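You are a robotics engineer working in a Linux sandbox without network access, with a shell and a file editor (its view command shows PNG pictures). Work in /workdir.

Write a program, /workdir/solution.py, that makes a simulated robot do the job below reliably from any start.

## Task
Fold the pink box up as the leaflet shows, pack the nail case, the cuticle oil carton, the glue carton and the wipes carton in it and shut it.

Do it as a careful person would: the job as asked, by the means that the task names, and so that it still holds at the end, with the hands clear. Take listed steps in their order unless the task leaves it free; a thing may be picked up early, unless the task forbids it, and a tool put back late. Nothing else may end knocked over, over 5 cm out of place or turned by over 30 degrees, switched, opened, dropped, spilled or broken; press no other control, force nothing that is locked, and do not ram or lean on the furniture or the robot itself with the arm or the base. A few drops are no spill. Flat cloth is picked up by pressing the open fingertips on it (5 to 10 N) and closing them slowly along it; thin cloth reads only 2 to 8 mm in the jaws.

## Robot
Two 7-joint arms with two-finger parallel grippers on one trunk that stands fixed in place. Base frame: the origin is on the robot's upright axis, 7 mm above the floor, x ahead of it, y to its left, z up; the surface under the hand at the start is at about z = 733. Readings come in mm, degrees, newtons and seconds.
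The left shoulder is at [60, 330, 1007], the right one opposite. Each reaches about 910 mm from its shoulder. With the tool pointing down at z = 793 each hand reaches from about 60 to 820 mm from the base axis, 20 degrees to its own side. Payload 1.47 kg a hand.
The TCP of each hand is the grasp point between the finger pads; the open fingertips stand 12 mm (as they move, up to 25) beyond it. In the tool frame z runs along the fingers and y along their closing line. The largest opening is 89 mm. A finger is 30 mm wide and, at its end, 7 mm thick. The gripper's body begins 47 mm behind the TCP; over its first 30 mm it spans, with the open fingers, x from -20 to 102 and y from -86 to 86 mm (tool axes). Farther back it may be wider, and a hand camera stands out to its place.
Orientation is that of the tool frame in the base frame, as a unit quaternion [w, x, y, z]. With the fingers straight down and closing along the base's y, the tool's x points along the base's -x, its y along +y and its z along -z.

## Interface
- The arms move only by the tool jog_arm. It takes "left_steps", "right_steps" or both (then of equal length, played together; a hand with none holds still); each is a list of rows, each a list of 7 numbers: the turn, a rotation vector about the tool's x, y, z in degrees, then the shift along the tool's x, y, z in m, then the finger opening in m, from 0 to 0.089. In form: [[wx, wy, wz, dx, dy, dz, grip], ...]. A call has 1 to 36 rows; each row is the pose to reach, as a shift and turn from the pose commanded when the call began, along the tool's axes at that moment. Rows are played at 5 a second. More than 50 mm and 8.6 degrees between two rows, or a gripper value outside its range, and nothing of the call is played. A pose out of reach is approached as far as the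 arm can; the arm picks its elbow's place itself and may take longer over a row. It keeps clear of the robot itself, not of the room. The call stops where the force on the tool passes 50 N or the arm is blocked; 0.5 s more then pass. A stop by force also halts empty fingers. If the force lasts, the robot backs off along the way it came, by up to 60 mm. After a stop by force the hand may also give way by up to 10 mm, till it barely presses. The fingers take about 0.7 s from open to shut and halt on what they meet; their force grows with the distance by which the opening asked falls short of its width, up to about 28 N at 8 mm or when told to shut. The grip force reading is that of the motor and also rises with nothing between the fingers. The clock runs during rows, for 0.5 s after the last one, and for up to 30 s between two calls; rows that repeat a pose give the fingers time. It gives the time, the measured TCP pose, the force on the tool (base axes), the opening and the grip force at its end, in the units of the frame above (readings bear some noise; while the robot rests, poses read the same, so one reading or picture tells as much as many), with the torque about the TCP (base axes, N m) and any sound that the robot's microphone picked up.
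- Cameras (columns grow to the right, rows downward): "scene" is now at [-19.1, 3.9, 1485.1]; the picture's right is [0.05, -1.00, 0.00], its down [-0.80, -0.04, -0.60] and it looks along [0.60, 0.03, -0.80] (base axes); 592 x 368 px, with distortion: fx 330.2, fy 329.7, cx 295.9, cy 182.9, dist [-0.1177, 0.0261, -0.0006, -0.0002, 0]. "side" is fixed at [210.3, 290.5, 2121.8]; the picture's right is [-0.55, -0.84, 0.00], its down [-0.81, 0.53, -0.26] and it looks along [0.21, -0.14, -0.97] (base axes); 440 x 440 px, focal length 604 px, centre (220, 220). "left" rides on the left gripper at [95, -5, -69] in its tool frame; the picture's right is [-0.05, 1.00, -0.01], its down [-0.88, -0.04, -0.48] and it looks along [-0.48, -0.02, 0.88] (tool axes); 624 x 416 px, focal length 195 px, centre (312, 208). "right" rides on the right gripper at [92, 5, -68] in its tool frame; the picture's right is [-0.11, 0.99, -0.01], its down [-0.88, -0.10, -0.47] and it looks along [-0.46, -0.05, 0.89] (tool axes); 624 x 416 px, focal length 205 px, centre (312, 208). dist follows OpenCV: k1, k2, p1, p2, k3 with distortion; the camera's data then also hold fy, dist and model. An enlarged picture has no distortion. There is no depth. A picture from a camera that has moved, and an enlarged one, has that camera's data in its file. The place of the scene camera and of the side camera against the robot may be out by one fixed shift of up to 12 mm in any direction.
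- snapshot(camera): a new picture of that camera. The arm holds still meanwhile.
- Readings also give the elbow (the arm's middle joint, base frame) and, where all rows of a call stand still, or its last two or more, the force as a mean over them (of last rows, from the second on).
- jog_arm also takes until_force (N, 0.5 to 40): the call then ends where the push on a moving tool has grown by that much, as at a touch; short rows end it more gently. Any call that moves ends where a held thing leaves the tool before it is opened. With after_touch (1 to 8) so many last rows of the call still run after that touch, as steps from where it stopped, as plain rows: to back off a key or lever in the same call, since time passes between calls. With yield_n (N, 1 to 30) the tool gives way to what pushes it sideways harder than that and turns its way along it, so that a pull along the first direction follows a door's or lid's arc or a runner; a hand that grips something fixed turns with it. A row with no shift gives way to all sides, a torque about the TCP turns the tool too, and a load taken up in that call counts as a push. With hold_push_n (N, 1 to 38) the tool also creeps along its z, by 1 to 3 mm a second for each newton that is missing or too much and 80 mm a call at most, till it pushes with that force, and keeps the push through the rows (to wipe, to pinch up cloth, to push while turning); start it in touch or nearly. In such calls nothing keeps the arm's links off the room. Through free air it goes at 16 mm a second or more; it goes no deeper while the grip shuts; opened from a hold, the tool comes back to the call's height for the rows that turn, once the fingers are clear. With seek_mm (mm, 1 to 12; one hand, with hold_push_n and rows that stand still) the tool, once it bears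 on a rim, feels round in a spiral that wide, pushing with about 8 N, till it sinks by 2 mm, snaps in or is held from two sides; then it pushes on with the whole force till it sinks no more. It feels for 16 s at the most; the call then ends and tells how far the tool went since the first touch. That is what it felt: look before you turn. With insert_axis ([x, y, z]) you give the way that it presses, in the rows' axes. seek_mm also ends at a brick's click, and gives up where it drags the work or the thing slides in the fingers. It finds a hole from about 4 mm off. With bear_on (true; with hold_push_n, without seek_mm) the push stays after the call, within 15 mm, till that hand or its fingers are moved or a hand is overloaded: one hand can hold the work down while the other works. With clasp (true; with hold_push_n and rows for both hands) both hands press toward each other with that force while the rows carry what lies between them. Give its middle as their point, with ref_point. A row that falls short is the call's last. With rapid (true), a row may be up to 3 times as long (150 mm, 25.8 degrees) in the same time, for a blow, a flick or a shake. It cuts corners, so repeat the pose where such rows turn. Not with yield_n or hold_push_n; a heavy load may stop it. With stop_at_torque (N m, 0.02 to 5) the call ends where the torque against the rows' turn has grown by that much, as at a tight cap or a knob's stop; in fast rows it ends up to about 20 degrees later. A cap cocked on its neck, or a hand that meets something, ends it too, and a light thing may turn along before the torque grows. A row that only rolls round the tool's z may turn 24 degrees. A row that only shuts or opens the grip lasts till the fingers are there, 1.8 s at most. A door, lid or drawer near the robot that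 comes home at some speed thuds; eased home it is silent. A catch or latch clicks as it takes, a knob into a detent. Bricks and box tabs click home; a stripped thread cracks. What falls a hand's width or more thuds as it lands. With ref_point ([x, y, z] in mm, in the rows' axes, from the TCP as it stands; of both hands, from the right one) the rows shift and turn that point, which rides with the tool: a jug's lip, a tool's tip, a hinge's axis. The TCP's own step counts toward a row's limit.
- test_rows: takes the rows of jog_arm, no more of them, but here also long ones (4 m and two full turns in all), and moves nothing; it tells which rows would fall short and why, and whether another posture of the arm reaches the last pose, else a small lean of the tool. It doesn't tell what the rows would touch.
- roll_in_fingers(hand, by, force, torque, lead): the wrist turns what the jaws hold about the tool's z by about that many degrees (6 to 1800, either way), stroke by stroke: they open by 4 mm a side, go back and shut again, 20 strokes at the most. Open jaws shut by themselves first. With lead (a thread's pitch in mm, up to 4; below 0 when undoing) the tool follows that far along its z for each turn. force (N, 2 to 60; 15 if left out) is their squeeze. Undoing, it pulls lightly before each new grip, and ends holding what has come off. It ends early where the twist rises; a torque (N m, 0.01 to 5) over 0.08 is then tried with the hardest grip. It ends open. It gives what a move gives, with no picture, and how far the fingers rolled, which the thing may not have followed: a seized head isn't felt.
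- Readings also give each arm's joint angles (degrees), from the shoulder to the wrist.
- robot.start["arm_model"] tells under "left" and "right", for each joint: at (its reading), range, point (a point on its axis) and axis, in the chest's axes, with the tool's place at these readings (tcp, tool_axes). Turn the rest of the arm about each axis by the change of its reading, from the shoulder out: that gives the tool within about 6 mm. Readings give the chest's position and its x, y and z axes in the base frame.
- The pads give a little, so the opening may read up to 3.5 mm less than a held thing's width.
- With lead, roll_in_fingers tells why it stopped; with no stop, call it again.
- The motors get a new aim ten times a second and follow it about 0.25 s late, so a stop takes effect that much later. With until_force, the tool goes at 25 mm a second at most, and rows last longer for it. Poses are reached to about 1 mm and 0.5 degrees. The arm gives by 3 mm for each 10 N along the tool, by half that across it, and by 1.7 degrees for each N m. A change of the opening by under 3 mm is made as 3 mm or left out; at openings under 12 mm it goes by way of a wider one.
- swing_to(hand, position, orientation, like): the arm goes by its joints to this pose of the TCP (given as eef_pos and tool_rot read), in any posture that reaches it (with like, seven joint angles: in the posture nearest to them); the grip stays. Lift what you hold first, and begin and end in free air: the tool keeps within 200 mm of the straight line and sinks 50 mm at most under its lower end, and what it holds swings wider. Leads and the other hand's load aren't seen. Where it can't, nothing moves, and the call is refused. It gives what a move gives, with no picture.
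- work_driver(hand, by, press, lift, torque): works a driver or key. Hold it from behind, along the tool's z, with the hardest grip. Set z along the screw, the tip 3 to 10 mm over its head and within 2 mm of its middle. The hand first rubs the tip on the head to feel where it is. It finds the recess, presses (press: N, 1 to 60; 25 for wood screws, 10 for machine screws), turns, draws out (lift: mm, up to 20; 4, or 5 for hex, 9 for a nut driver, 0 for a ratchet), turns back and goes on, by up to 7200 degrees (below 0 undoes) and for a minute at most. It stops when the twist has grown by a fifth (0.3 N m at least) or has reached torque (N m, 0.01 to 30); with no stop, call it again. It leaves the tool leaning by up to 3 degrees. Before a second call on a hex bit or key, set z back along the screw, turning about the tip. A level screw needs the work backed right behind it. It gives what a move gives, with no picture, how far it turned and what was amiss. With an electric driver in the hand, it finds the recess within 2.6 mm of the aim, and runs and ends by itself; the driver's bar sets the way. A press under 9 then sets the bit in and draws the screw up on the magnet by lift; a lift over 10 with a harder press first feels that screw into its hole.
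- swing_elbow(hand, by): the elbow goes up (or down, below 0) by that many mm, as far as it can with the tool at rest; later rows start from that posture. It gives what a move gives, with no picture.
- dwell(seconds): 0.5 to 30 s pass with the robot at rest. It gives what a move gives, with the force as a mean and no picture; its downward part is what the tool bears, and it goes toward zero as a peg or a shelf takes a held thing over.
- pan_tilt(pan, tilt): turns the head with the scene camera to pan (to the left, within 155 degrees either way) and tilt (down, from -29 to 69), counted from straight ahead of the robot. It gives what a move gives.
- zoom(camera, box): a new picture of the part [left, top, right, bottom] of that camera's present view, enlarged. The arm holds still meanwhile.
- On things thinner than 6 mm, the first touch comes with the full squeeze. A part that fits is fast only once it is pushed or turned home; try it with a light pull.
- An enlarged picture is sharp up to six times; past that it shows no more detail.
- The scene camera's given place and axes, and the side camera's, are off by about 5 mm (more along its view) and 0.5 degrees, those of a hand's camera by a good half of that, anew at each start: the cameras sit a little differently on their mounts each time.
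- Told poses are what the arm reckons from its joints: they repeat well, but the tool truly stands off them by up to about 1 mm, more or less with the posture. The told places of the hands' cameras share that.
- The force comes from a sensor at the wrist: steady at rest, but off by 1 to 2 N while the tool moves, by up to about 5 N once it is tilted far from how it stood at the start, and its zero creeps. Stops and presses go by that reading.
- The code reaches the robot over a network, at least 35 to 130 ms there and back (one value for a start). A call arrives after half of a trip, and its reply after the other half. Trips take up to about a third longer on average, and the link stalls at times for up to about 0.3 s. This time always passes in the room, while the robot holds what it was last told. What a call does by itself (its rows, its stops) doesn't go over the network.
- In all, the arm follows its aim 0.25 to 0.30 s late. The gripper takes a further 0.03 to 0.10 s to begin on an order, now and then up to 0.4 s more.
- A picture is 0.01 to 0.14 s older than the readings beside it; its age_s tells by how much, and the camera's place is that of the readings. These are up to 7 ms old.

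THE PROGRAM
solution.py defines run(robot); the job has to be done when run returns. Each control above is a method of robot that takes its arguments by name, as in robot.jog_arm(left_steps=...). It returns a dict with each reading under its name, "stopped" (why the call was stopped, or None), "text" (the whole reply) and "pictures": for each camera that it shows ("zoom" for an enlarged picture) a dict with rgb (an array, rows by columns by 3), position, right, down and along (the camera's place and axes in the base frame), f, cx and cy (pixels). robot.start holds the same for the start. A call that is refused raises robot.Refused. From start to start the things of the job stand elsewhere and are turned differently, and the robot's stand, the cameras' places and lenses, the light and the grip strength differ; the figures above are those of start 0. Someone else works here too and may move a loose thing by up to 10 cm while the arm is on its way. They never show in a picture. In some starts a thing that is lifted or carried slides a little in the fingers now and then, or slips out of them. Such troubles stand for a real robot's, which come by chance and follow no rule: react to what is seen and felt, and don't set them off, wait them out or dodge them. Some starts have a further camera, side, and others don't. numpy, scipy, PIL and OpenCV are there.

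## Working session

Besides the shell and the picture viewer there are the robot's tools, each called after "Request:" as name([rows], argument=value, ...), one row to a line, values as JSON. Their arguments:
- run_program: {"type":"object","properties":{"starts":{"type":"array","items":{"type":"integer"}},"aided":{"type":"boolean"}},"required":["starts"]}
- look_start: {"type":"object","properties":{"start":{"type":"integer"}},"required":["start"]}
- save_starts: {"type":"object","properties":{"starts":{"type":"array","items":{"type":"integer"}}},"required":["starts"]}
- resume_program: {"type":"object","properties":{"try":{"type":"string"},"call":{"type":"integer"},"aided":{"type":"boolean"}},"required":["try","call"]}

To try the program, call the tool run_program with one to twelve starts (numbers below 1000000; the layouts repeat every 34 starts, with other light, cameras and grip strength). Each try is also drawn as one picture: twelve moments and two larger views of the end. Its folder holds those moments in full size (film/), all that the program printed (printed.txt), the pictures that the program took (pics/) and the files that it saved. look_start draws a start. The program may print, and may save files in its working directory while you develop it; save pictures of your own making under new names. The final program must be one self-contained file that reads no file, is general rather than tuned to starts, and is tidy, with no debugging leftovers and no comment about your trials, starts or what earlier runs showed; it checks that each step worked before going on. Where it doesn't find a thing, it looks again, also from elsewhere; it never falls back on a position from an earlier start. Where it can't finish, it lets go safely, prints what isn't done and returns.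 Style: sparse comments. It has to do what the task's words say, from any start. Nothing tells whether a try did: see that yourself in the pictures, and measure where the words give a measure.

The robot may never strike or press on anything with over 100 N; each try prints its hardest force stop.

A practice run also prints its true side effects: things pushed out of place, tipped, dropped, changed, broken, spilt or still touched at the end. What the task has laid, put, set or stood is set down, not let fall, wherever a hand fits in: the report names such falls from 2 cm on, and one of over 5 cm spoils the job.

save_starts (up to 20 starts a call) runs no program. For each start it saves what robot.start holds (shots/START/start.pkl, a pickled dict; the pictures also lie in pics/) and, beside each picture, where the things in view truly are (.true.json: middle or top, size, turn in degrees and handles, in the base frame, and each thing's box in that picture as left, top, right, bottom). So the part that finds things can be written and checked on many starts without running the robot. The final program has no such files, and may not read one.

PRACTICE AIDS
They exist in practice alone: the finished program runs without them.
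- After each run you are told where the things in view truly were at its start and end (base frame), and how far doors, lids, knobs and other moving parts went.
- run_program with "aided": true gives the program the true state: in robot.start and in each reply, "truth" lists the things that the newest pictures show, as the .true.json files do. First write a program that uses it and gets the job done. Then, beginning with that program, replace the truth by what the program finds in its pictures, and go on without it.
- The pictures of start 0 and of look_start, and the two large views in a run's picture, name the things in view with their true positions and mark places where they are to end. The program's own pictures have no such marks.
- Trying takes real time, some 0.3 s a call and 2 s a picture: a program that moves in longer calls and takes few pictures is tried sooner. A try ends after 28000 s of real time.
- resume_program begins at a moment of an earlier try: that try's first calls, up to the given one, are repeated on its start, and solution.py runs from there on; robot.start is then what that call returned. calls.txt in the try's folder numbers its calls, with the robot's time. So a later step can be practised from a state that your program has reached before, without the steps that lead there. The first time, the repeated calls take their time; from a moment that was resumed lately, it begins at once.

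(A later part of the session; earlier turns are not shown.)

```bash
cd /workdir && cat src/3_vision.py src/4_eyes.py src/5_table.py src/6_items.py
```

```text
# ---------------------------------------------------------------- pictures

PINK = 0.11


class Camera:
    """What is learnt about one camera: its error on the mount and the table's colour in it."""

    def __init__(self, name):
        self.name, self.error, self.white = name, np.zeros(6), None
        self.doubt = vec(*[0.6] * 3, *[9] * 3) if name == 'scene' else vec(*[0.35] * 3, 3, 3, 5)


class View:
    def __init__(self, camera, picture, arms):
        self.camera, self.data, self.arms = camera, picture, arms
        self.rgb = np.asarray(picture['rgb'], np.float32)
        self.size = vec(*self.rgb.shape[1::-1])
        self.axes = Rotation.from_matrix(np.column_stack([picture[k] for k in ('right', 'down', 'along')])).as_matrix()

    @property
    def eye(self):
        return self.data['position'] + self.axes @ self.camera.error[3:]

    def project(self, points):
        rays = (points - self.eye) @ (self.axes @ rotvec(self.camera.error[:3]))
        x, y = np.moveaxis(rays[..., :2] / np.maximum(rays[..., 2:], 1), -1, 0)
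        if 'dist' in self.data:
            k1, k2, p1, p2, k3 = self.data['dist']
            r2 = np.minimum(x * x + y * y, 4)
            k = 1 + r2 * (k1 + r2 * (k2 + r2 * k3))
            x, y = x * k + 2 * p1 * x * y + p2 * (r2 + 2 * x * x), y * k + p1 * (r2 + 2 * y * y) + 2 * p2 * x * y
        f = self.data['f']
        return np.stack([f * x + self.data['cx'], self.data.get('fy', f) * y + self.data['cy']], -1) - 0.5

    def shows(self, pixels, margin=1):
        return ((pixels >= margin) & (pixels <= self.size - 1 - margin)).all(-1)

    def hidden(self, points):
        rays, centres = points - self.eye, self.arms[:, :3] - self.eye
        ahead = unit(rays) @ centres.T
        return ((norm(centres) ** 2 - ahead ** 2 < self.arms[:, 3] ** 2)
                & (ahead > 0) & (ahead < norm(rays)[..., None])).any(-1)

    def sample(self, image, pixels):
        pixels = np.clip(pixels, -1, 5000).astype(np.float32)
        return cv2.remap(image, pixels[..., 0], pixels[..., 1], cv2.INTER_LINEAR, borderMode=cv2.BORDER_REPLICATE)

    def balance(self, table):
        """Scale the colours so that the table, the commonest colour at these points, is white."""
        smooth = cv2.GaussianBlur(self.rgb, (0, 0), 0.8) + 1
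        if self.camera.white is None:
            pixels = self.project(table)
            colours = self.sample(cv2.blur(smooth, (3, 3)), pixels)[self.shows(pixels)]
            colours = colours[colours.min(1) > 40]
            chroma = np.log(colours[:, ::2] / colours[:, 1:2])
            near = norm(chroma[::25, None] - chroma) < 0.03
            self.camera.white = np.median(colours[near[near.sum(1).argmax()]], 0)
        self.colour = smooth / self.camera.white
        r, g, b = np.moveaxis(self.colour, -1, 0)
        self.blush = np.minimum(r - g + 0.45 * (b - g), 2 * (r - g) - (b - g))
        self.pinkness = self.blush / (g + 0.15)
        return self

    def match(self, points, tangents, reach):
        """Look across each border for the place where the pink ends."""
        pixels = self.project(points)
        along = unit(self.project(points + tangents) - pixels + 1e-9)
        out = along[:, ::-1] * (-1, 1)
        scale = self.data['f'] / np.maximum((points - self.eye) @ self.axes[:, 2], 20)
        span = np.maximum(reach * scale, 2.5)[:, None]
        half = int(min(span.max(), 40)) + 4
        offsets = np.arange(-half, half + 1)
        lines = pixels[:, None] + out[:, None] * offsets[:, None]
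        blush, pinkness = (sum(self.sample(image, lines + along[:, None] * k) for k in (-1.5, 0, 1.5)) / 3
                           for image in (self.blush, self.pinkness))
        fall = np.roll(blush, 1, 1) - np.roll(blush, -1, 1)
        before, after = np.roll(fall, 1, 1), np.roll(fall, -1, 1)
        inside = np.roll(blush, 3, 1)
        steps = ((fall >= before) & (fall > after) & (abs(offsets) <= np.minimum(span, half - 4))
                 & (np.roll(pinkness, 3, 1) > PINK) & (fall > 0.2 * inside) & self.shows(lines, 3))
        score = np.where(steps, fall / (abs(inside) + 0.05) * np.exp(-(offsets / span) ** 2), 0)
        best = np.arange(len(points)), score.argmax(1)
        fine = 0.5 * (before - after)[best] / np.minimum((before + after - 2 * fall)[best], -1e-9)
        return steps[best], lines[best] + out * fine[:, None], out, scale


class Fit:
    """Bring the model's borders onto those in the views.

    The box slides and turns on the table and the hinges in `loose` turn; with `cameras`
    these move on their mounts too, and the table's height gives by `height_doubt`.
    """

    def __init__(self, box, views, names, loose=(), cameras=(), height_doubt=0.01, reaches=(7, 3, 2)):
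        self.start, self.loose, self.cameras = box, list(loose), cameras
        doubt = np.concatenate([vec(30, 30, height_doubt, 10, *[8] * len(loose))] + [c.doubt for c in cameras])
        x = np.concatenate([np.zeros(4 + len(loose))] + [c.error / c.doubt for c in cameras])
        for reach in reaches:
            self.apply(x * doubt)
            self.sets = [s for s in (self.collect(view, names, reach) for view in views) if s]
            for _ in range(3 if self.sets else 0):
                miss = self.misses(x * doubt)
                slope = np.array([self.misses((x + 1e-3 * e) * doubt) - miss for e in np.eye(len(x))]) / 1e-3
                weight = 0.2 / (1 + (miss / (0.7 * reach)) ** 2) ** 2
                x = x - np.linalg.solve((slope * weight) @ slope.T + np.eye(len(x)), slope @ (weight * miss) + x)
        self.apply(x * doubt)

    def apply(self, x):
        angles = {name: self.start.angles[name] + change for name, change in zip(self.loose, x[4:])}
        self.box = Box(self.start.origin + x[:3], self.start.yaw + x[3], {**self.start.angles, **angles})
        for camera, error in zip(self.cameras, x[4 + len(self.loose):].reshape(-1, 6)):
            camera.error = error

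    def collect(self, view, names, reach):
        number, marks, tangents = self.box.borders(view.eye, names)
        frames = self.box.frames()
        points = self.box.place(number, marks, frames)
        shown = view.shows(view.project(points), 4) & ~view.hidden(points)
        if not shown.any():
            return None
        number, marks, tangents, points = number[shown], marks[shown], tangents[shown], points[shown]
        found, pixels, out, scale = view.match(points, self.box.place(number, marks + tangents, frames) - points, reach)
        out = out / np.hypot(0.5, 0.45 * scale)[:, None]
        return view, number, number[found], marks[found], pixels[found], out[found]

    def misses(self, x=None):
        if x is not None:
            self.apply(x)
        frames = self.box.frames()
        return np.concatenate([((view.project(self.box.place(number, marks, frames)) - pixels) * out).sum(1)
                               for view, _, number, marks, pixels, out in self.sets])

    def support(self, names=PANELS):
        """The share of these panels' borders that lie where the model has them."""
        if not self.sets:
            return 0.0
        wanted = [list(PANELS).index(name) for name in names]
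        sought, found = (np.isin(np.concatenate([s[k] for s in self.sets]), wanted) for k in (1, 2))
        return (found & (abs(self.misses()) < 2.5)).sum() / (sought.sum() + 5)


def search_box(view, box, yaws):
    """Slide the box's silhouette over the whole table; give the best place and how well it fits."""
    cell, height = 5, box.origin[2] + CARD
    xs, ys = np.arange(-100, 1250, cell), np.arange(-900, 1250, cell)
    pixels = view.project(lifted(grid(xs, ys), height))
    seen = np.clip(view.sample(view.pinkness, pixels) / PINK - 1, -0.5, 0.5) * 2 * view.shows(pixels)
    best = (-1, box)
    for yaw in yaws:
        shape = np.zeros((161, 161), np.uint8)
        for corners in Box(box.origin, yaw, box.angles).corners():
            rays = corners - view.eye
            shadow = view.eye + rays * (height - view.eye[2]) / rays[:, 2:] - box.origin
            cv2.fillConvexPoly(shape, np.int32((shadow[:, 1::-1] / cell + 80) * 16), 1, shift=4)
        ring = cv2.dilate(shape, np.ones((9, 9), np.uint8)) - shape
        pattern = np.float32(shape) - ring
        scores = cv2.filter2D(np.float32(seen), -1, pattern / abs(pattern).sum(), borderType=cv2.BORDER_CONSTANT)
        i, j = np.unravel_index(scores.argmax(), scores.shape)
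        if scores[i, j] > best[0]:
            best = scores[i, j], Box(vec(xs[i], ys[j], box.origin[2]), yaw, box.angles)
    return best


class Eyes:
    """Takes the pictures and keeps track of the box."""

    def __init__(self, rig):
        self.rig = rig
        self.cameras = {name: Camera(name) for name in ('scene', 'left', 'right')}
        self.box = Box(vec(500, 150, 738), 0)
        self.scene, self.settled = None, set()

    def view(self, name, picture):
        table = lifted(grid(np.arange(380, 800, 12), np.arange(-350, 700, 12)), self.box.origin[2])
        arms = np.vstack([hand.spheres() for hand in self.rig.hands])
        return View(self.cameras[name], picture, arms).balance(table)

    def snapshot(self, name):
        return self.view(name, self.rig.robot.snapshot(camera=name)['pictures'][name])

    def zoom(self, view, points):
        pixels = view.project(np.vstack(points))
        middle = (pixels.min(0) + pixels.max(0)) / 2
        half = view.size / 2 * np.clip(((np.ptp(pixels, axis=0) + 12) / view.size).max(), 1 / 6, 1)
        middle = np.clip(middle, half, view.size - half)
        name, corners = view.camera.name, np.r_[middle - half, middle + half].round().astype(int).tolist()
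        return self.view(name, self.rig.robot.zoom(camera=name, box=corners)['pictures']['zoom'])

    def face(self, point):
        ray = point - self.rig.robot.start['pictures']['scene']['position']
        self.rig.call('pan_tilt', pan=float(heading(ray)), tilt=float(min(68, -heading((norm(ray[:2]), ray[2])))))
        self.scene = self.snapshot('scene')

    def find_blank(self):
        for y in (150, 500, -250):
            self.face(vec(550, y, self.box.origin[2]))
            score, box = search_box(self.scene, self.box, range(-180, 180, 4))
            if score > 0.65:
                self.box = box
                return
        raise Failed('the flat box is nowhere in sight')

    def calibrate(self, views, height_doubt, reaches):
        """Use the flat blank, seen from several sides, to find how each camera sits on its mount."""
        fit = Fit(self.box, views, PANELS, [], list(self.cameras.values()), height_doubt, reaches)
        if fit.support() < 0.65:
            for camera in self.cameras.values():
                camera.error = np.zeros(6)
            raise Failed('the views of the flat box do not agree')
        self.box = fit.box

    def look(self, *guesses):
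        """Measure the box. Each guess is a set of hinge angles; the first is the likeliest."""
        box, guesses = self.box, guesses or [{}]
        views = [self.zoom(self.scene, box.corners() + box.folded(guesses[0]).corners()),
                 self.snapshot('left'), self.snapshot('right')]
        fit = self.best_fit(box, guesses, views, (7, 3, 2))
        for again in (False, True):
            if fit.support() < 0.48:
                self.scene = self.snapshot('scene')
                shape = fit.box if again else box.folded(guesses[0])
                found = search_box(self.scene, shape, box.yaw + np.arange(-60, 61, 4))[1]
                views[0] = self.zoom(self.scene, box.corners() + found.corners())
                places = [Box(b.origin, b.yaw, box.angles) for b in (found, fit.box)]
                fit = max(fit, *(self.best_fit(b, guesses, views, (14, 7, 3, 2)) for b in places), key=Fit.support)
        if norm(fit.box.origin - box.origin) > 4:
            place = Box(fit.box.origin, fit.box.yaw, box.angles)
            fit = max(fit, self.best_fit(place, guesses, views, (7, 3, 2)), key=Fit.support)
        if fit.support() < 0.25:
            raise Failed('the box is not as expected in the pictures')
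        self.box = fit.box
        return fit

    def settle(self, angles):
        self.box = self.box.folded(angles)
        self.settled |= set(angles)

    def best_fit(self, box, guesses, views, reaches):
        judged, fits = [name for guess in guesses for name in guess] or ['base'], []
        for name, panel in PANELS.items():
            judged += [name] * (panel.parent in judged)
        for guess in map(box.folded, guesses):
            loose = [name for name, angle in guess.angles.items() if angle and name not in self.settled]
            fits.append(Fit(guess, views, PANELS, loose, reaches=reaches))
            if fits[-1].support(judged) > 0.75:
                break
        return max(fits, key=lambda fit: fit.support(judged) + 0.05 * (fit is fits[0]))

# ---------------------------------------------------------------- room to work

class Table:
    """The table's front edge and the free room on it, as seen round the flat blank."""

    CELL, CORNER = 2.5, vec(100, -600)

    def __init__(self, views, box):
        cells = self.CORNER + self.CELL * grid(range(400), range(680))
        points = lifted(cells, box.origin[2])
        rough, count = np.zeros((2, *cells.shape[:2]))
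        for view in views:
            pixels = view.project(points)
            hidden = ndimage.binary_dilation(view.hidden(points[::8, ::8])).repeat(8, 0).repeat(8, 1)
            colour = view.sample(view.rgb / view.camera.white, pixels) + 0.02
            grey, smooth = cv2.GaussianBlur(colour.mean(2), (0, 0), 0.6), cv2.blur(colour, (5, 5))
            contrast = 1 - ndimage.minimum_filter(grey, 5) / ndimage.maximum_filter(grey, 5)
            tint = norm(np.log(smooth[..., ::2] / smooth[..., 1:2]))
            seen = view.shows(pixels, 3) & ~hidden
            rough += seen * np.minimum(np.maximum(contrast, 1.6 * tint), 0.25)
            count += seen
        blank = np.zeros(rough.shape, np.uint8)
        for corners in box.corners():
            cv2.fillConvexPoly(blank, np.int32((corners[:, :2] - self.CORNER) / self.CELL)[:, ::-1], 1)
        known = (count > 0) & (ndimage.distance_transform_edt(1 - blank) > 4.5)
        plain = rough < 0.145 * count
        near = known & (norm(points - box.origin) < 550)
        self.find_edge(cells[near][::5], plain[near][::5], box.origin[:2])
        labels, _ = ndimage.label(known & ~plain & (self.inside(cells) > 15))
        things = ndimage.binary_erosion((labels > 0) & (np.bincount(labels.ravel())[labels] > 110))
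        self.room = self.CELL * (ndimage.distance_transform_edt(~things) - ndimage.distance_transform_edt(things))

    def find_edge(self, cells, plain, origin):
        best = -np.inf
        for angle in np.arange(-55, 55, 0.5):
            normal = vec(*sincos(angle)[::-1])
            strips = np.clip(((cells - origin) @ normal + 450) // 5, 0, 105).astype(int)
            share = (np.bincount(strips, plain, 106) + 5) / (np.bincount(strips, None, 106) + 10)
            step = np.correlate(share, np.r_[[-1] * 6, -3, -3, 3, 3, [1] * 6])
            if step.max() > best:
                best, self.normal, self.edge = step.max(), normal, origin @ normal + 5 * step.argmax() - 413

    def inside(self, points):
        return points[..., :2] @ self.normal - self.edge

    def clearance(self, points):
        i, j = np.moveaxis((points[..., :2] - self.CORNER) / self.CELL + 0.5, -1, 0).astype(int)
        room = self.room[i.clip(0, len(self.room) - 1), j.clip(0, self.room.shape[1] - 1)]
        return np.minimum(room, norm(points[..., :2]) - 110)


class Planner:
    """Chooses where the blank is best folded, and how to slide it there."""

    YAWS = np.arange(-180, 180, 5)
    MIDDLES = grid(range(330, 800, 10), range(-50, 650, 10))
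    MIDDLE_V = 80

    def __init__(self, rig, table, box):
        self.rig, self.table, self.height = rig, table, box.origin[2]
        half = [(0, -196), (79, -196), (123, -148), (135, -128), (135, 124), (122, 290), (66, 352), (0, 352)]
        half = np.vstack([np.linspace(a, b, int(norm(vec(*a) - b) / 22) + 2) for a, b in zip(half, half[1:])])
        self.rim = np.vstack([half, half * (-1, 1), half[::3] * (0, 1)])
        toll, cost = map(np.array, zip(*(self.judge(self.MIDDLES, yaw) for yaw in self.YAWS)))
        middle = box.at(0, self.MIDDLE_V, 0)[:2]
        start = (abs(wrap(self.YAWS - box.yaw)).argmin(),
                 *np.unravel_index(norm(self.MIDDLES - middle).argmin(), cost.shape[1:]))
        effort = np.full(cost.shape, np.inf, np.float32)
        effort[start] = 0
        for _ in range(80):
            beside = np.pad(np.pad(effort, [(1, 1), (0, 0), (0, 0)], 'wrap'), [(0, 0), (1, 1), (1, 1)], 'edge')
            for axis, by in itertools.product(range(3), (-1, 1)):
                effort = np.minimum(effort, np.roll(beside, by, axis)[1:-1, 1:-1, 1:-1] + toll)
        cell = np.unravel_index((cost + 0.15 * effort).argmin(), cost.shape)
        self.gain = self.judge(middle, box.yaw)[1] - 1.25 * cost[cell]
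        self.path = []
        while cell != start:
            self.path.insert(0, self.pose(self.YAWS[cell[0]], self.MIDDLES[cell[1:]]))
            around = [tuple(np.add(cell, step) % cost.shape) for step in itertools.product((-1, 0, 1), repeat=3)]
            cell = min((c for c in around if abs(np.subtract(c, cell)[1:]).max() < 2), key=effort.__getitem__)

    def judge(self, middles, yaw):
        """What it costs to pass through these places, and to work at them."""
        R, table, left, right = rot(Z, yaw), self.table, self.rig.left.chain, self.rig.right.chain

        def at(*points, z=0):
            return lifted(middles, self.height)[..., None, :] + lifted(vec(*points) - (0, self.MIDDLE_V), z) @ R.T

        def over(excess, scale):
            return (np.maximum(excess, 0).max(-1) / scale) ** 2

        toll = over(22 - table.clearance(at(*self.rim)), 3) + over(90 - table.inside(at((0, self.MIDDLE_V))), 5)
        down, leaning = frame(-Z, X), R @ frame(vec(0, -0.87, -1), X)
        cost = toll + over(18 - table.inside(at((-88, -93), (-88, 93), (-15, -190))), 2)
        hands = at((0, -215), (30, -215), (150, -160), (160, -120), (180, 35), (165, 140), (0, 400), (30, 400))
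        cost += over(30 - table.clearance(hands), 5) + over(abs(vec(yaw - 5)) - 12, 8)
        cost += over(left.stretch(at((98, 35), (15, 314), z=20), down) + 25, 6)
        cost += over(left.stretch(at((108, -137), z=30), down) + 20, 12)
        cost += over(left.stretch(at((175, 160), z=180), down) + 15, 6)
        cost += over(left.stretch(at((0, 295), z=150), leaning) + 20, 6)
        cost += over(right.stretch(at((0, -80), z=40), down) + 35, 30)
        cost += over(right.stretch(at((0, -55), z=80), R @ rot(Y, -30) @ down) + 15, 6)
        cost += over(right.stretch(at((8, 25), z=25), R @ rot(X, 36) @ rot(Y, -15) @ down) + 12, 5)
        cost += over(290 - norm((at((-175, 160), (-110, 0), (-110, -140)) - left.shoulder)[..., :2]), 30)
        for finger, overhang in (([(-146, 20), (-146, 50), (-130, 35)], 35), ([(0, 363), (30, 363), (15, 347)], 10)):
            depth = table.inside(at(*finger))
            cost += np.minimum(over(22 - depth, 2.5), overhang + over(depth + 22, 2.5))
        return np.float32(1 + toll), cost

    def pose(self, yaw, middle):
        return Box(vec(*middle, self.height) - rot(Z, yaw) @ Y * self.MIDDLE_V, yaw)



# ---------------------------------------------------------------- the items

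class Item:
    """A thing to pack. What shows of it is a block of one colour; `rim` is the clear case round that."""

    BLOCK = np.array(list(itertools.product((-0.5, 0.5), (-0.5, 0.5), (0, 1))))
    COMPASS = np.array(sincos(np.arange(0, 360, 12)))
    CELL = 1.25

    def __init__(self, name, tint, usual, slot, foot=3, rim=(2, 1.7), grain=65):
        self.name, self.tint, self.slot, self.rim, self.grain = name, tint, slot, rim, grain
        self.usual = vec(*usual, foot)
        self.centre = self.yaw = self.length = self.width = None
        self.packed = False

    def corners(self):
        return self.centre + self.BLOCK[::2] * (self.length, self.width, 0) @ rot(Z, self.yaw).T

    def distance(self, points):
        local = abs((points - self.centre) @ rot(Z, self.yaw))[..., :2]
        return (local - vec(self.length, self.width) / 2).max(-1)

    def outlines(self, view, around, span):
        """Patches of the item's colour and about its size, as they fall on the table's plane."""
        steps = np.arange(-span, span, self.CELL)
        pixels = view.project(around + lifted(grid(steps, steps), 0))
        tint = self.tint(*np.moveaxis(np.log(view.sample(view.colour, pixels) + 0.05), -1, 0)) * view.shows(pixels)
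        tint = ndimage.white_tophat(ndimage.grey_opening(tint.clip(0), 3), self.grain)
        mask = np.uint8(tint > np.maximum(1, 0.4 * ndimage.maximum_filter(tint, 55)))
        labels, _ = ndimage.label(cv2.dilate(mask, cv2.getStructuringElement(cv2.MORPH_ELLIPSE, (11, 11))))
        for number, window in enumerate(ndimage.find_objects(labels), 1):
            cells = np.argwhere((labels[window] == number) & mask[window]) + [w.start for w in window]
            hull = cv2.convexHull(np.float32(steps[cells] + around[:2]))[:, 0]
            width, length = sorted(cv2.minAreaRect(hull)[1]) / self.usual[1::-1]
            if 0.6 < length < 2 and 0.5 < width < 3.5 and len(cells) > 130:
                yield hull

    def fit(self, sights, level):
        """The block (x, y, yaw, length, width, height, foot) that casts these outlines."""
        def misses(x):
            block = vec(*x[:2], level + x[6]) + self.BLOCK * x[3:6] @ rot(Z, x[2]).T
            gaps = []
            for eye, hull in sights:
                cast = eye + (block - eye) * (level - eye[2]) / (block - eye)[:, 2:]
                gaps += list((hull @ self.COMPASS).max(0) - (cast[:, :2] @ self.COMPASS).max(0) + 0.3)
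            gaps = np.array(gaps)
            hidden = np.sqrt(1 + np.where(gaps < 0, -gaps, 0.1 * gaps))
            return np.r_[0.5 * gaps / hidden, (x[3:] - self.usual) / (6, 4, 0.1 + self.usual[2] / 8, 2)]

        eye, hull = min(sights, key=lambda s: norm(s[0][:2] - s[1].mean(0)) / (s[0][2] - level))
        middle, _, yaw = cv2.minAreaRect(hull)
        fits = [optimize.least_squares(misses, np.r_[middle, yaw + turn, self.usual], max_nfev=30) for turn in (0, 90)]
        best = min(fits, key=lambda fit: fit.cost)
        return best.cost / len(sights), best.x

    def locate(self, views, around, span, needed=1):
        """Find the item near a point of the table, in at least so many of the views."""
        outlines = [[(view.eye, hull) for hull in self.outlines(view, around, span)] for view in views]
        options = []
        for _, seed in itertools.chain(*outlines):
            sights = [sight for sights in outlines for sight in sights
                      if cv2.intersectConvexConvex(seed, sight[1])[0] > 250]
            if len(sights) >= needed:
                cost, x = self.fit(sights, around[2])
                options.append((cost + norm(x[:2] - around[:2]) / 20 - 5 * len(sights), cost, *x))
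        options = [option for option in options if option[1] < 25]
        if options:
            x = vec(*min(options)[2:])
            self.centre, self.yaw = vec(*x[:2], around[2]), x[2]
            self.length, self.width = x[3:5] + self.rim
        return bool(options)


def things_to_pack():
    """Each with its colour, its usual size and its place (u, v, yaw) in the box."""
    return [Item('nail case', lambda r, g, b: (r - np.maximum(g, b) - abs(g - b)) / 0.14,
                 (62, 35, 0), (-35, 32, 90), foot=10, rim=(11.5, 11.5), grain=13),
            Item('cuticle oil carton', lambda r, g, b: (np.minimum(r, g) - b) / 0.2, (72, 26, 24), (-24, -41, 0)),
            Item('glue carton', lambda r, g, b: np.minimum(b - r, 2.5 * (b - g)) / 0.17, (66, 22, 20), (35, 45, 0)),
            Item('wipes carton', lambda r, g, b: (g - np.maximum(r, b)) / 0.07, (60, 32, 18), (37, -2, 0))]
```

```bash
cd /workdir && cat src/7_fold.py
```

```text
# ---------------------------------------------------------------- folding

class Bench:
    """What all steps share: the robot, the eyes and a hand that holds the box down."""

    def __init__(self, robot):
        self.rig = Rig(robot)
        self.left, self.right = self.rig.hands
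        self.eyes = Eyes(self.rig)
        self.table = self.pinned = None
        self.retries, self.lid_in_hand = 0, False

    @property
    def box(self):
        return self.eyes.box

    def height(self, above):
        return self.box.origin[2] + above

    def touching(self, hand, point, lean, across, length, most):
        """The hand with the edge of a fingertip at this point, leaning towards the lid.

        Where it would not reach, it also rolls back towards the robot, about the edge's near end.
        """
        box = self.box
        for roll in range(most + 1):
            R = box.R @ rot(X, lean) @ rot(Y, -roll) @ frame(-Z, X)
            p = box.at(*point) - PAD * box.u - R @ vec(-PAD, across, length)
            if hand.chain.stretch(p, R) < -15:
                break
        return p, R

    def pin(self, hand, spot, lean, force=32):
        """Hold the box down at a spot."""
        def pose():
            return self.touching(hand, spot, lean, NAIL * np.sign(lean), tip(0), 16)

        if self.pinned == (hand, spot):
            return
        self.unpin()
        for _ in range(3):
            p, R = pose()
            hand.fly(p + 30 * Z, R, 0, over=self.height(105))
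            self.eyes.look()
            if norm(pose()[0] - p) < 5:
                hand.bear_on(*pose(), force)
                self.pinned = hand, spot
                return
        raise Failed('the box keeps moving')

    def unpin(self):
        self.pinned = None
        for hand in self.rig.hands:
            hand.let_go()

    def stand_by(self, hand, u, v, z=150):
        hand.fly(*hand.chain.ease(self.box.at(u, v, z), frame(-Z, self.box.u)), over=self.height(110))

    def withdraw(self):
        """Take both hands off the work, the one that holds it down last."""
        self.pinned, self.lid_in_hand = None, False
        for hand in sorted(self.rig.hands, key=lambda hand: hand.press is not None):
            with contextlib.suppress(Failed):
                hand.let_go()
                if hand.loaded:
                    hand.shift(-100 * Z, 4, until_force=3)
                    hand.release()
                p, R = hand.pos, hand.R
                hand.move(5, (p, R), (p, R, hand.opening + 12 * (1 < hand.opening < 75)))
                if p[2] < self.height(300):
                    back, R = hand.chain.ease(p - (70 if p[2] > self.height(90) else 35) * R[:, 2], R)
                    hand.move(15, (back, R), 25, hand.chain.ease(vec(*back[:2], max(back[2], self.height(140))), R))

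    def parking(self, hand, shift=0):
        return vec(560, 330 if hand is self.left else -170, 1130) + shift, frame(vec(0.4, 0, -1), X)

    def park(self, shift=0):
        self.rig.together(*(hand.route(*self.parking(hand, shift)) for hand in self.rig.hands))

    def untwist(self):
        """Bring the elbow of a free arm back up if it has drifted far to one side."""
        for hand in self.rig.hands:
            if hand.press is None and not self.lid_in_hand and abs(hand.read('joint angles')[2]) > 65:
                with contextlib.suppress(Failed):
                    hand.fly(*self.parking(hand), over=self.height(150))
                hand.swing(*self.parking(hand))


class Setup(Bench):
    def survey(self):
        rig, eyes = self.rig, self.eyes
        for hand in rig.hands:
            hand.swing(*self.parking(hand))
        eyes.find_blank()
        middle = self.box.at(0, 80, 0)
        eyes.face(middle - 120 * Y)
        overviews = [eyes.snapshot('left'), eyes.snapshot('right')]
        for y in (-350, 250):
            corners = [middle + vec(x, y + side, 0) for x in (-250, 330) for side in (-300, 300)]
            overviews.append(eyes.zoom(eyes.scene, corners))
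        views = overviews + [eyes.zoom(eyes.scene, self.box.corners())]
        x, y, z = min(middle[0], 540), middle[1], self.height(190)
        for left, right, lean in ((75, -70, 0.4), (-30, 35, 0.1)):
            rig.together(
                self.left.route(vec(x, y + 110, z), frame(vec(lean, 0, -1), rot(Z, left) @ X), OPEN),
                self.right.route(vec(x, min(y - 240, 160), z), frame(vec(lean, 0.1, -1), rot(Z, right) @ X), OPEN))
            rig.wait(0.5)
            views += [eyes.snapshot('left'), eyes.snapshot('right')]
        eyes.calibrate(views, 8, (25, 15, 7, 3))
        self.feel_table()
        eyes.calibrate(views, 0.01, (5, 2))
        self.table = Table(overviews, self.box)

    def feel_table(self):
        hand, box = self.left, self.box
        p = box.at(0, 0, CARD + tip(0))
        hand.fly(p + 14 * Z, frame(-Z, X), 0, over=self.height(60))
        if not hand.move(2, (p - 12 * Z,), until_force=3):
            raise Failed('the table was not felt')
        level = hand.pos[2] - tip(0) - CARD - 0.2
        hand.shift(90 * Z)
        if abs(self.eyes.look().box.local(hand.pos)[:2]).max() > 80:
            raise Failed('the box was moved')
        self.eyes.box = Box(vec(*box.origin[:2], level), box.yaw)

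    def slide(self):
        """Bring the blank to where both hands can work on it."""
        tolerance, gain = 6, np.inf
        for _ in range(12):
            self.eyes.look()
            plan = Planner(self.rig, self.table, self.box)
            tolerance, gain = tolerance + 15 * (plan.gain > 0.9 * gain), plan.gain
            if gain < tolerance or not plan.path:
                return
            self.stroke([self.box] + plan.path)
        raise Failed('the flat box could not be slid into reach')

    def track(self, hand, spot, turn, path):
        """The hand's poses at a spot of the blank, for as long as it can follow the path."""
        poses = []
        for box in path:
            p, (x, y, _) = box.at(*spot), rot(Z, box.yaw + turn).T
            away = p - hand.chain.shoulder
            for lean in range(0, 41, 4):
                R = rot(x, lean * np.sign(away @ y)) @ frame(-Z, x)
                tcp = p - tip(0) * R[:, 2] + NAIL * abs(R[2, 1]) * Z
                if reached := hand.chain.stretch(tcp, R) < -12:
                    break
            free = self.table.inside(p) > 8 and self.table.clearance(p) > 50 and self.table.clearance(p + 105 * x) > 0
            easy = p[0] > 300 and norm(away[:2]) > 295 and abs(wrap(heading(x) - heading(away))) < 140
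            if not (reached and free and easy):
                break
            poses.append((tcp, R))
        return poses

    def choose_spots(self, path):
        """Where to set the two fingertips: in facing notches of the outline, or else on the card."""
        notches = [(vec(s * u, v, 0), turn + flip) for s in (-1, 1) for flip in (0, -180)
                   for u, v, turn in ((116.5, 149.7, 0), (101, -154.2, 0), (90.2, -165, 90))]
        faces = [(vec(u, v, CARD), turn) for u in (-55, 55) for v in (-165, -55, 55, 195, 275) for turn in (-90, 0, 90)]
        options = []
        for spots, part, share in ((notches, path, 1), (faces, path[:5], 0.3)):
            tracks = ([(spot, self.track(hand, spot, turn, part)) for spot, turn in spots] for hand in self.rig.hands)
            for (a, left), (b, right) in itertools.product(*tracks):
                gaps = vec(*(p[1] - q[1] + 70 * (min(P[1, 0], 0) - max(Q[1, 0], 0))
                             for (p, P), (q, Q) in zip(left, right)))
                length = (gaps > 110).cumprod().sum()
                if length > 1 and norm(a - b) > 220 and (a[2] or a[0] * b[0] < 0):
                    ease = 0.1 * (left[0][1][0, 0] + right[0][1][0, 0]) - abs(gaps[0] - 290) / 1000
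                    options.append((share * (length - 1 + ease), (a, b), (left[:length], right[:length])))
        if not options:
            raise Failed('the flat box is out of reach')
        return max(options, key=lambda option: option[0])[1:]

    def stroke(self, path):
        """Take the blank along the path with a fingertip of each hand, as far as they can."""
        approaches, ways = [], []
        for hand, spot, track in zip(self.rig.hands, *self.choose_spots(path)):
            path, (points, turns) = path[:len(track)], zip(*track)
            play = np.sign(spot) * (10, 4, 0) * (spot[2] == 0)
            first, last = points[0] + path[0].R @ play, points[-1] + path[-1].R @ play / 2
            press = hand.give @ Z * (-14 if spot[2] else -1.5)
            smooth = [points[0], *ndimage.uniform_filter1d(points, 3, 0)[1:-1], points[-1]]
            approaches.append(hand.route(first + 60 * Z, turns[0], 0))
            ways.append([15, (first + 6 * Z,), (), (first + Z,), (first + press,), 8, *zip(smooth + press, turns),
                         (), (), (last,), (last + 4 * Z,), 30, (last + 80 * Z,)])
        self.rig.together(*approaches)
        self.eyes.look()
        if norm(self.box.origin - path[0].origin) + 3 * abs(self.box.yaw - path[0].yaw) < 4:
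            self.rig.together(*ways)
            self.eyes.box = path[-1]


class Walls(Bench):
    def side(self, s):
        hand, name = self.left, ('side', s)
        if not self.pinned:
            hand.fly(self.box.at(s * 90, 110, 120), frame(-Z, self.box.v), OPEN, over=self.height(110))
        self.pin(self.right, (0, -25, CARD), 35)
        if self.box.angles[name] < 12:
            self.lift_side(s)
        out, rest = s * self.box.u, self.box.angles[name]
        R, finger = self.side_grip(s)
        hinge, length = self.box.at(s * SIDE_U, 35, 0) - finger, SIDE_END - SIDE_U
        beside = hinge + out * (length + 6) + 4 * Z
        hand.fly(beside, R, OPEN, over=self.height(85) * (norm(hand.pos - beside) > 40))
        give, overlap = hand.give, min(12, length * sincos(rest)[0] - 3)

        def pushing(angle):
            sin, cos = sincos(angle)
            across = cos * Z - sin * out
            if angle < 90:
                grip = give @ (cos * out + sin * Z) * 7 * cos ** 2
                return hinge + out * (length * cos + 1.5 * sin) + Z * max(length * sin - overlap, 3) - grip, across
            return hinge + (length - 9) * (cos * out + sin * Z) + 1.5 * (Z - across), across

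        # The crease keeps only about six tenths of the fold, and needs a few seconds to set.
        over = 151 + 3 * min(self.retries, 3) * (rest > 60)
        hand.move(6, pushing(rest)[:1], (),
                  *[(p + 5 * give @ across,) for p, across in map(pushing, [*np.arange(rest + 4, over - 2, 8), over])])
        p, across = pushing(over)
        for _ in range(3):
            hand.move(2, (hand.aim[0] + give @ across * ((p - hand.pos) @ across) / (across @ give @ across),), ())
        self.rig.wait(7)
        hand.move(10, (p + 25 * out + 22 * Z,), (p + 50 * out + 22 * Z,), (p + 50 * out + 55 * Z,),
                  30, (p + 30 * out + 100 * Z,))
        ears = ('ear', s, -1), ('ear', s, 1)
        self.eyes.look(*({name: angle, **dict.fromkeys(ears, ear)}
                         for angle, ear in ((89, -24), (78, -10), (55, -1), (25, -1), (0, 0))))
        self.expect(name, 85, 100)

    def side_grip(self, s):
        R = frame(-Z - 0.065 * s * self.box.u, self.box.v)
        return R, R @ vec(0, s * OPEN / 2, tip(OPEN))

    def lift_side(self, s):
        """Raise a flat side wall by friction on its cut edge, far enough to get a finger under it."""
        hand, out, push = self.left, s * self.box.u, 17 + 2 * min(self.retries, 2)
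        R, finger = self.side_grip(s)
        hinge, length = self.box.at(s * SIDE_U, 35, 0) - finger, SIDE_END - SIDE_U
        hand.fly(hinge + out * (length + 5) + 60 * Z, R, OPEN, over=self.height(75))
        felt = hinge + hand.meet_edge(hinge + out * length, out, push, self.edge_depth())
        give, way = hand.give, []
        for angle in np.degrees(np.cumsum(np.r_[0, 0.8 + 0.12 * np.arange(21)]) / length):
            sin, cos = sincos(angle)
            along, across = cos * out + sin * Z, cos * Z - sin * out
            way.append((felt + length * along + give @ (5.5 * min(1, angle / 16) * across - push * along),))
        hand.move(6, *way)
        hand.move(10, (felt + (length + 8) * along,), (felt + (length + 8) * out + (length * sin + 4) * Z,),
                  (felt + (length + 8) * out + 15 * Z,))
        self.eyes.look({('side', s): 20}, {('side', s): 0})
        self.expect(('side', s), 12, 40)

    def edge_depth(self):
        return -0.8 if self.retries % 2 else 1.5

    def expect(self, name, low, high):
        if not low <= self.box.angles[name] <= high:
            raise Failed(f'it stands at {self.box.angles[name]:.0f} degrees')

    def ear(self, s, t):
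        hand, name = self.left, ('ear', s, t)
        self.pin(self.right, *(((0, -25, CARD), 35) if t > 0 else ((0, -178, CARD), 35, 20)))
        box = self.box
        R, hinge, over = frame(-Z, box.v), vec(s * SIDE_U, t * EAR_V, 9), self.height(85)

        def pose(angle, radius, jaw, opening, lead=0.0):
            sin, cos = sincos(angle)
            pad = hinge + vec(s * (1.5 * cos - radius * sin + lead), t * (radius * cos + 1.5 * sin + PAD), 0)
            return hand.chain.ease(box.at(*pad) + jaw * s * opening / 2 * box.u + tip(opening) * Z, R, opening)

        def outer(angle):
            return pose(angle, 42, -1, 45)

        def inner(angle, opening=55):
            return pose(angle, 38, 1, opening, 12 * np.clip((100 - angle) / 20, 0, 1))

        if box.angles[name] < 35:
            hand.fly(*pose(0, 42, -1, 60, 38), over=over)
            hand.move(12, *map(outer, range(0, 91, 10)), (), (), 20, outer(60), outer(30))
        first = 55 if box.angles[name] > 74 else 15
        hand.fly(*inner(first), over=over)
        last = 160 + 3 * min(self.retries, 3) * (box.angles[name] > 74)
        gap = 38 * sincos(last)[0] + CARD
        hand.move(12, *map(inner, range(first + 9, 125, 12)), (), inner(140, 28 + gap / 2), inner(last, gap), ())
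        self.rig.wait(3)
        hand.move(30, inner(120, 40), inner(100, 50), inner(80), inner(55), (), 20, (inner(55)[0] + 80 * Z,))
        self.eyes.look(*({name: angle} for angle in (92, 78, 45, 105, 10, -24)))
        self.expect(name, 85, 104)

    def walk_under(self, hand, t, length, low, push):
        """Raise the front (t = -1) or the lid (t = 1) a little by its edge, then roll the
        finger so that its pad reaches below the edge. Gives the pose that follows the edge."""
        box = self.box
        out, hinge = t * box.v, box.at(PAD, t * WALL_V, 0)
        upright, give = frame(-Z - 0.045 * out, box.u), np.zeros((3, 3))

        def pose(angle, force, yaw, roll, rolled=1, lean=0):
            sin, cos = sincos(angle)
            along, across = cos * out + sin * Z, cos * Z - sin * out
            R = rot(box.u, -t * lean) @ rot(Z, -t * yaw) @ rot(box.v, -roll) @ upright
            edge = hinge + along * (length - 2.5 * min(1, (angle / 20) ** 2)) - 2 * PAD * rolled * box.u
            finger = vec(PAD - 2 * PAD * rolled, -t * OPEN / 2, tip(OPEN) - 11 * rolled)
            return edge - R @ finger + give @ (150 / length * min(1, angle / 16) * across - force * along), R

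        p, R = pose(0, 0, 3, 0, 0)
        hand.fly(p + 5 * out + 60 * Z, R, OPEN, over=self.height(100))
        hinge = hinge + hand.meet_edge(p, out, push, self.edge_depth())
        give = hand.give
        hand.move(20, *[pose(k * low, push, 3, 0, 0) for k in (0, 0.05, 0.1, 0.2, 0.3, 0.45, 0.6, 0.8, 1)],
                  *[pose(low, push, 3, roll, 0) for roll in range(3, 22, 3)],
                  pose(low, push, 0, 21, 0), pose(low, 6.5, -3, 21), pose(low, 6, -5, 21))
        if hand.force @ out < 2.5:
            raise Failed("the finger slipped off the card's edge")
        return pose

    @staticmethod
    def on_roll(front, top, inner, radius):
        """A point on the outer face of the inner wall, and the way it folds."""
        def ray(angle):
            return vec(0, -sincos(angle)[1], sincos(angle)[0])

        angle = front + top + inner
        point = vec(0, -WALL_V, 1.5) + 48 * ray(front) + 7 * ray(front + top) + radius * ray(angle)
        return point - 1.5 * ray(angle + 90), ray(angle + 90)

    def pin_for_front(self):
        if self.pinned != (self.left, (0, 45, CARD)):
            self.unpin()
            self.stand_by(self.left, 0, 70, 110)
            self.stand_by(self.right, 15, -190, 110)
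            self.pin(self.left, (0, 45, CARD), -24, 24)

    def look_at_front(self, *guesses):
        self.eyes.look(*(dict(zip(('front', 'top', 'inner'), guess)) for guess in guesses))

    def front_wall(self):
        hand = self.right
        self.pin_for_front()
        if self.box.angles['front'] < 7:
            pose = self.walk_under(hand, -1, -FRONT_END - WALL_V, 10, 8)
            hand.move(20, *[pose(angle, 6, -5, 21) for angle in range(12, 61, 3)])
            off = pose(60, 0, -5, 21)[0] + 12 * self.box.R @ vec(0, -0.5, 0.87)
            hand.move(15, (off,), (off - 60 * self.box.v,))
            self.look_at_front((16, 12, 12), (8, 6, 6), (28, 14, 14), (0, 0, 0))
            self.expect('front', 5, 60)
        box = self.box

        def pushing(front, top, inner, force, lean):
            point, across = self.on_roll(front, top, inner, 34)
            return self.jaws(point, lean, 0, force * across, -NAIL)

        p, R, _ = pushing(10, 5, 5, 0, 30)
        hand.move(20, (p - 25 * box.v + 40 * Z, R, 0), 15, (p - 25 * box.v,), (p,), 12,
                  *[pushing(a, 10, 9, 1.5, 30 - a / 5) for a in range(12, 91, 6)], (), (), 8,
                  *[pushing(90, 0.65 * a, 0.35 * a, 3.5, max(0, 12 - a / 5)) for a in range(25, 96, 10)])
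        self.rig.wait(3)
        hand.move(15, *[pushing(*angles, 0, 15) for angles in ((85, 40, 20), (60, 35, 20), (45, 25, 15))],
                  30, (box.at(0, -175, 120),))
        self.look_at_front((51, 54, 26), (45, 40, 20), (60, 60, 30), (30, 20, 15), (16, 12, 12))
        self.expect('front', 35, 75)

    def jaws(self, point, lean, opening, force=(0, 0, 0), offset=0):
        """The right hand astride the front wall, its outer fingertip at this point."""
        p, R = self.touching(self.right, point, lean, opening / 2 + offset, tip(opening), 35)
        return p + self.right.give @ self.box.R @ force, R, opening

    def pinch_roll(self):
        hand, jaws = self.right, self.jaws

        def rolled(angle):
            top = min(92, 0.7 * angle)
            inner = self.on_roll(90, top, angle - top, np.interp(angle, [125, 152], [37, 47]))[0]
            outer = vec(0, -93, min(38, inner[2]))
            return jaws(outer, heading((inner - outer)[1:]), norm(inner - outer), (0, 2, -4 * (angle > 75)))

        hand.move(jaws((0, -150, 100), 35, OPEN), 15, jaws((0, -150, 25), 35, OPEN),
                  10, jaws((0, -120, 28), 35, OPEN), jaws((0, -93, 38), 35, OPEN, 2 * Y))
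        hand.move(4, rolled(50), (), 30, *map(rolled, range(56, 153, 6)))
        for force in (4, 8, 12, 16, 20, 20):
            p, R, _ = jaws((0, -93, 6.5), 0, max(10, hand.opening - 12), -force * Y)
            hand.move(3, (p, R, 0), ())
            if hand.opening < 10.5:
                break
        gap = hand.opening
        p = jaws((0, -93, 7), 0, max(10, gap))[0]
        hand.move(3, (p,), (), (None, None, gap + 20), (), 15, (p + 55 * Z,))
        if gap >= 11.5:
            raise Failed('the inner wall does not go down')

    def roll_over(self):
        """Pinch the inner wall down over the ears, and press it until its tabs click into the base."""
        hand, home, sprung = self.right, (89.5, 82, 97), ((60, 70, 60), (51, 54, 26))
        self.pin_for_front()
        if self.retries:
            self.look_at_front(home, *sprung)
        if self.box.angles['front'] < 80:
            self.pinch_roll()
        for u, force in ((0, 15), (-45, 22), (45, 22)):
            if self.rig.clicks < 2:
                p, R, _ = self.jaws((u, -86, 51), 0, 0)
                hand.fly(p + 10 * Z, R, 0, over=self.height(100))
                hand.move(4, (p,), (p - force * hand.give @ Z,), (), (), 10, (p,), (p + 30 * Z,))
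        self.stand_by(hand, 0, -170)
        self.look_at_front(home, *sprung)
        self.expect('front', 85, 95)
        self.eyes.settle({**dict(zip(('front', 'top', 'inner'), home)), ('ear', -1, -1): 90, ('ear', 1, -1): 90})
```

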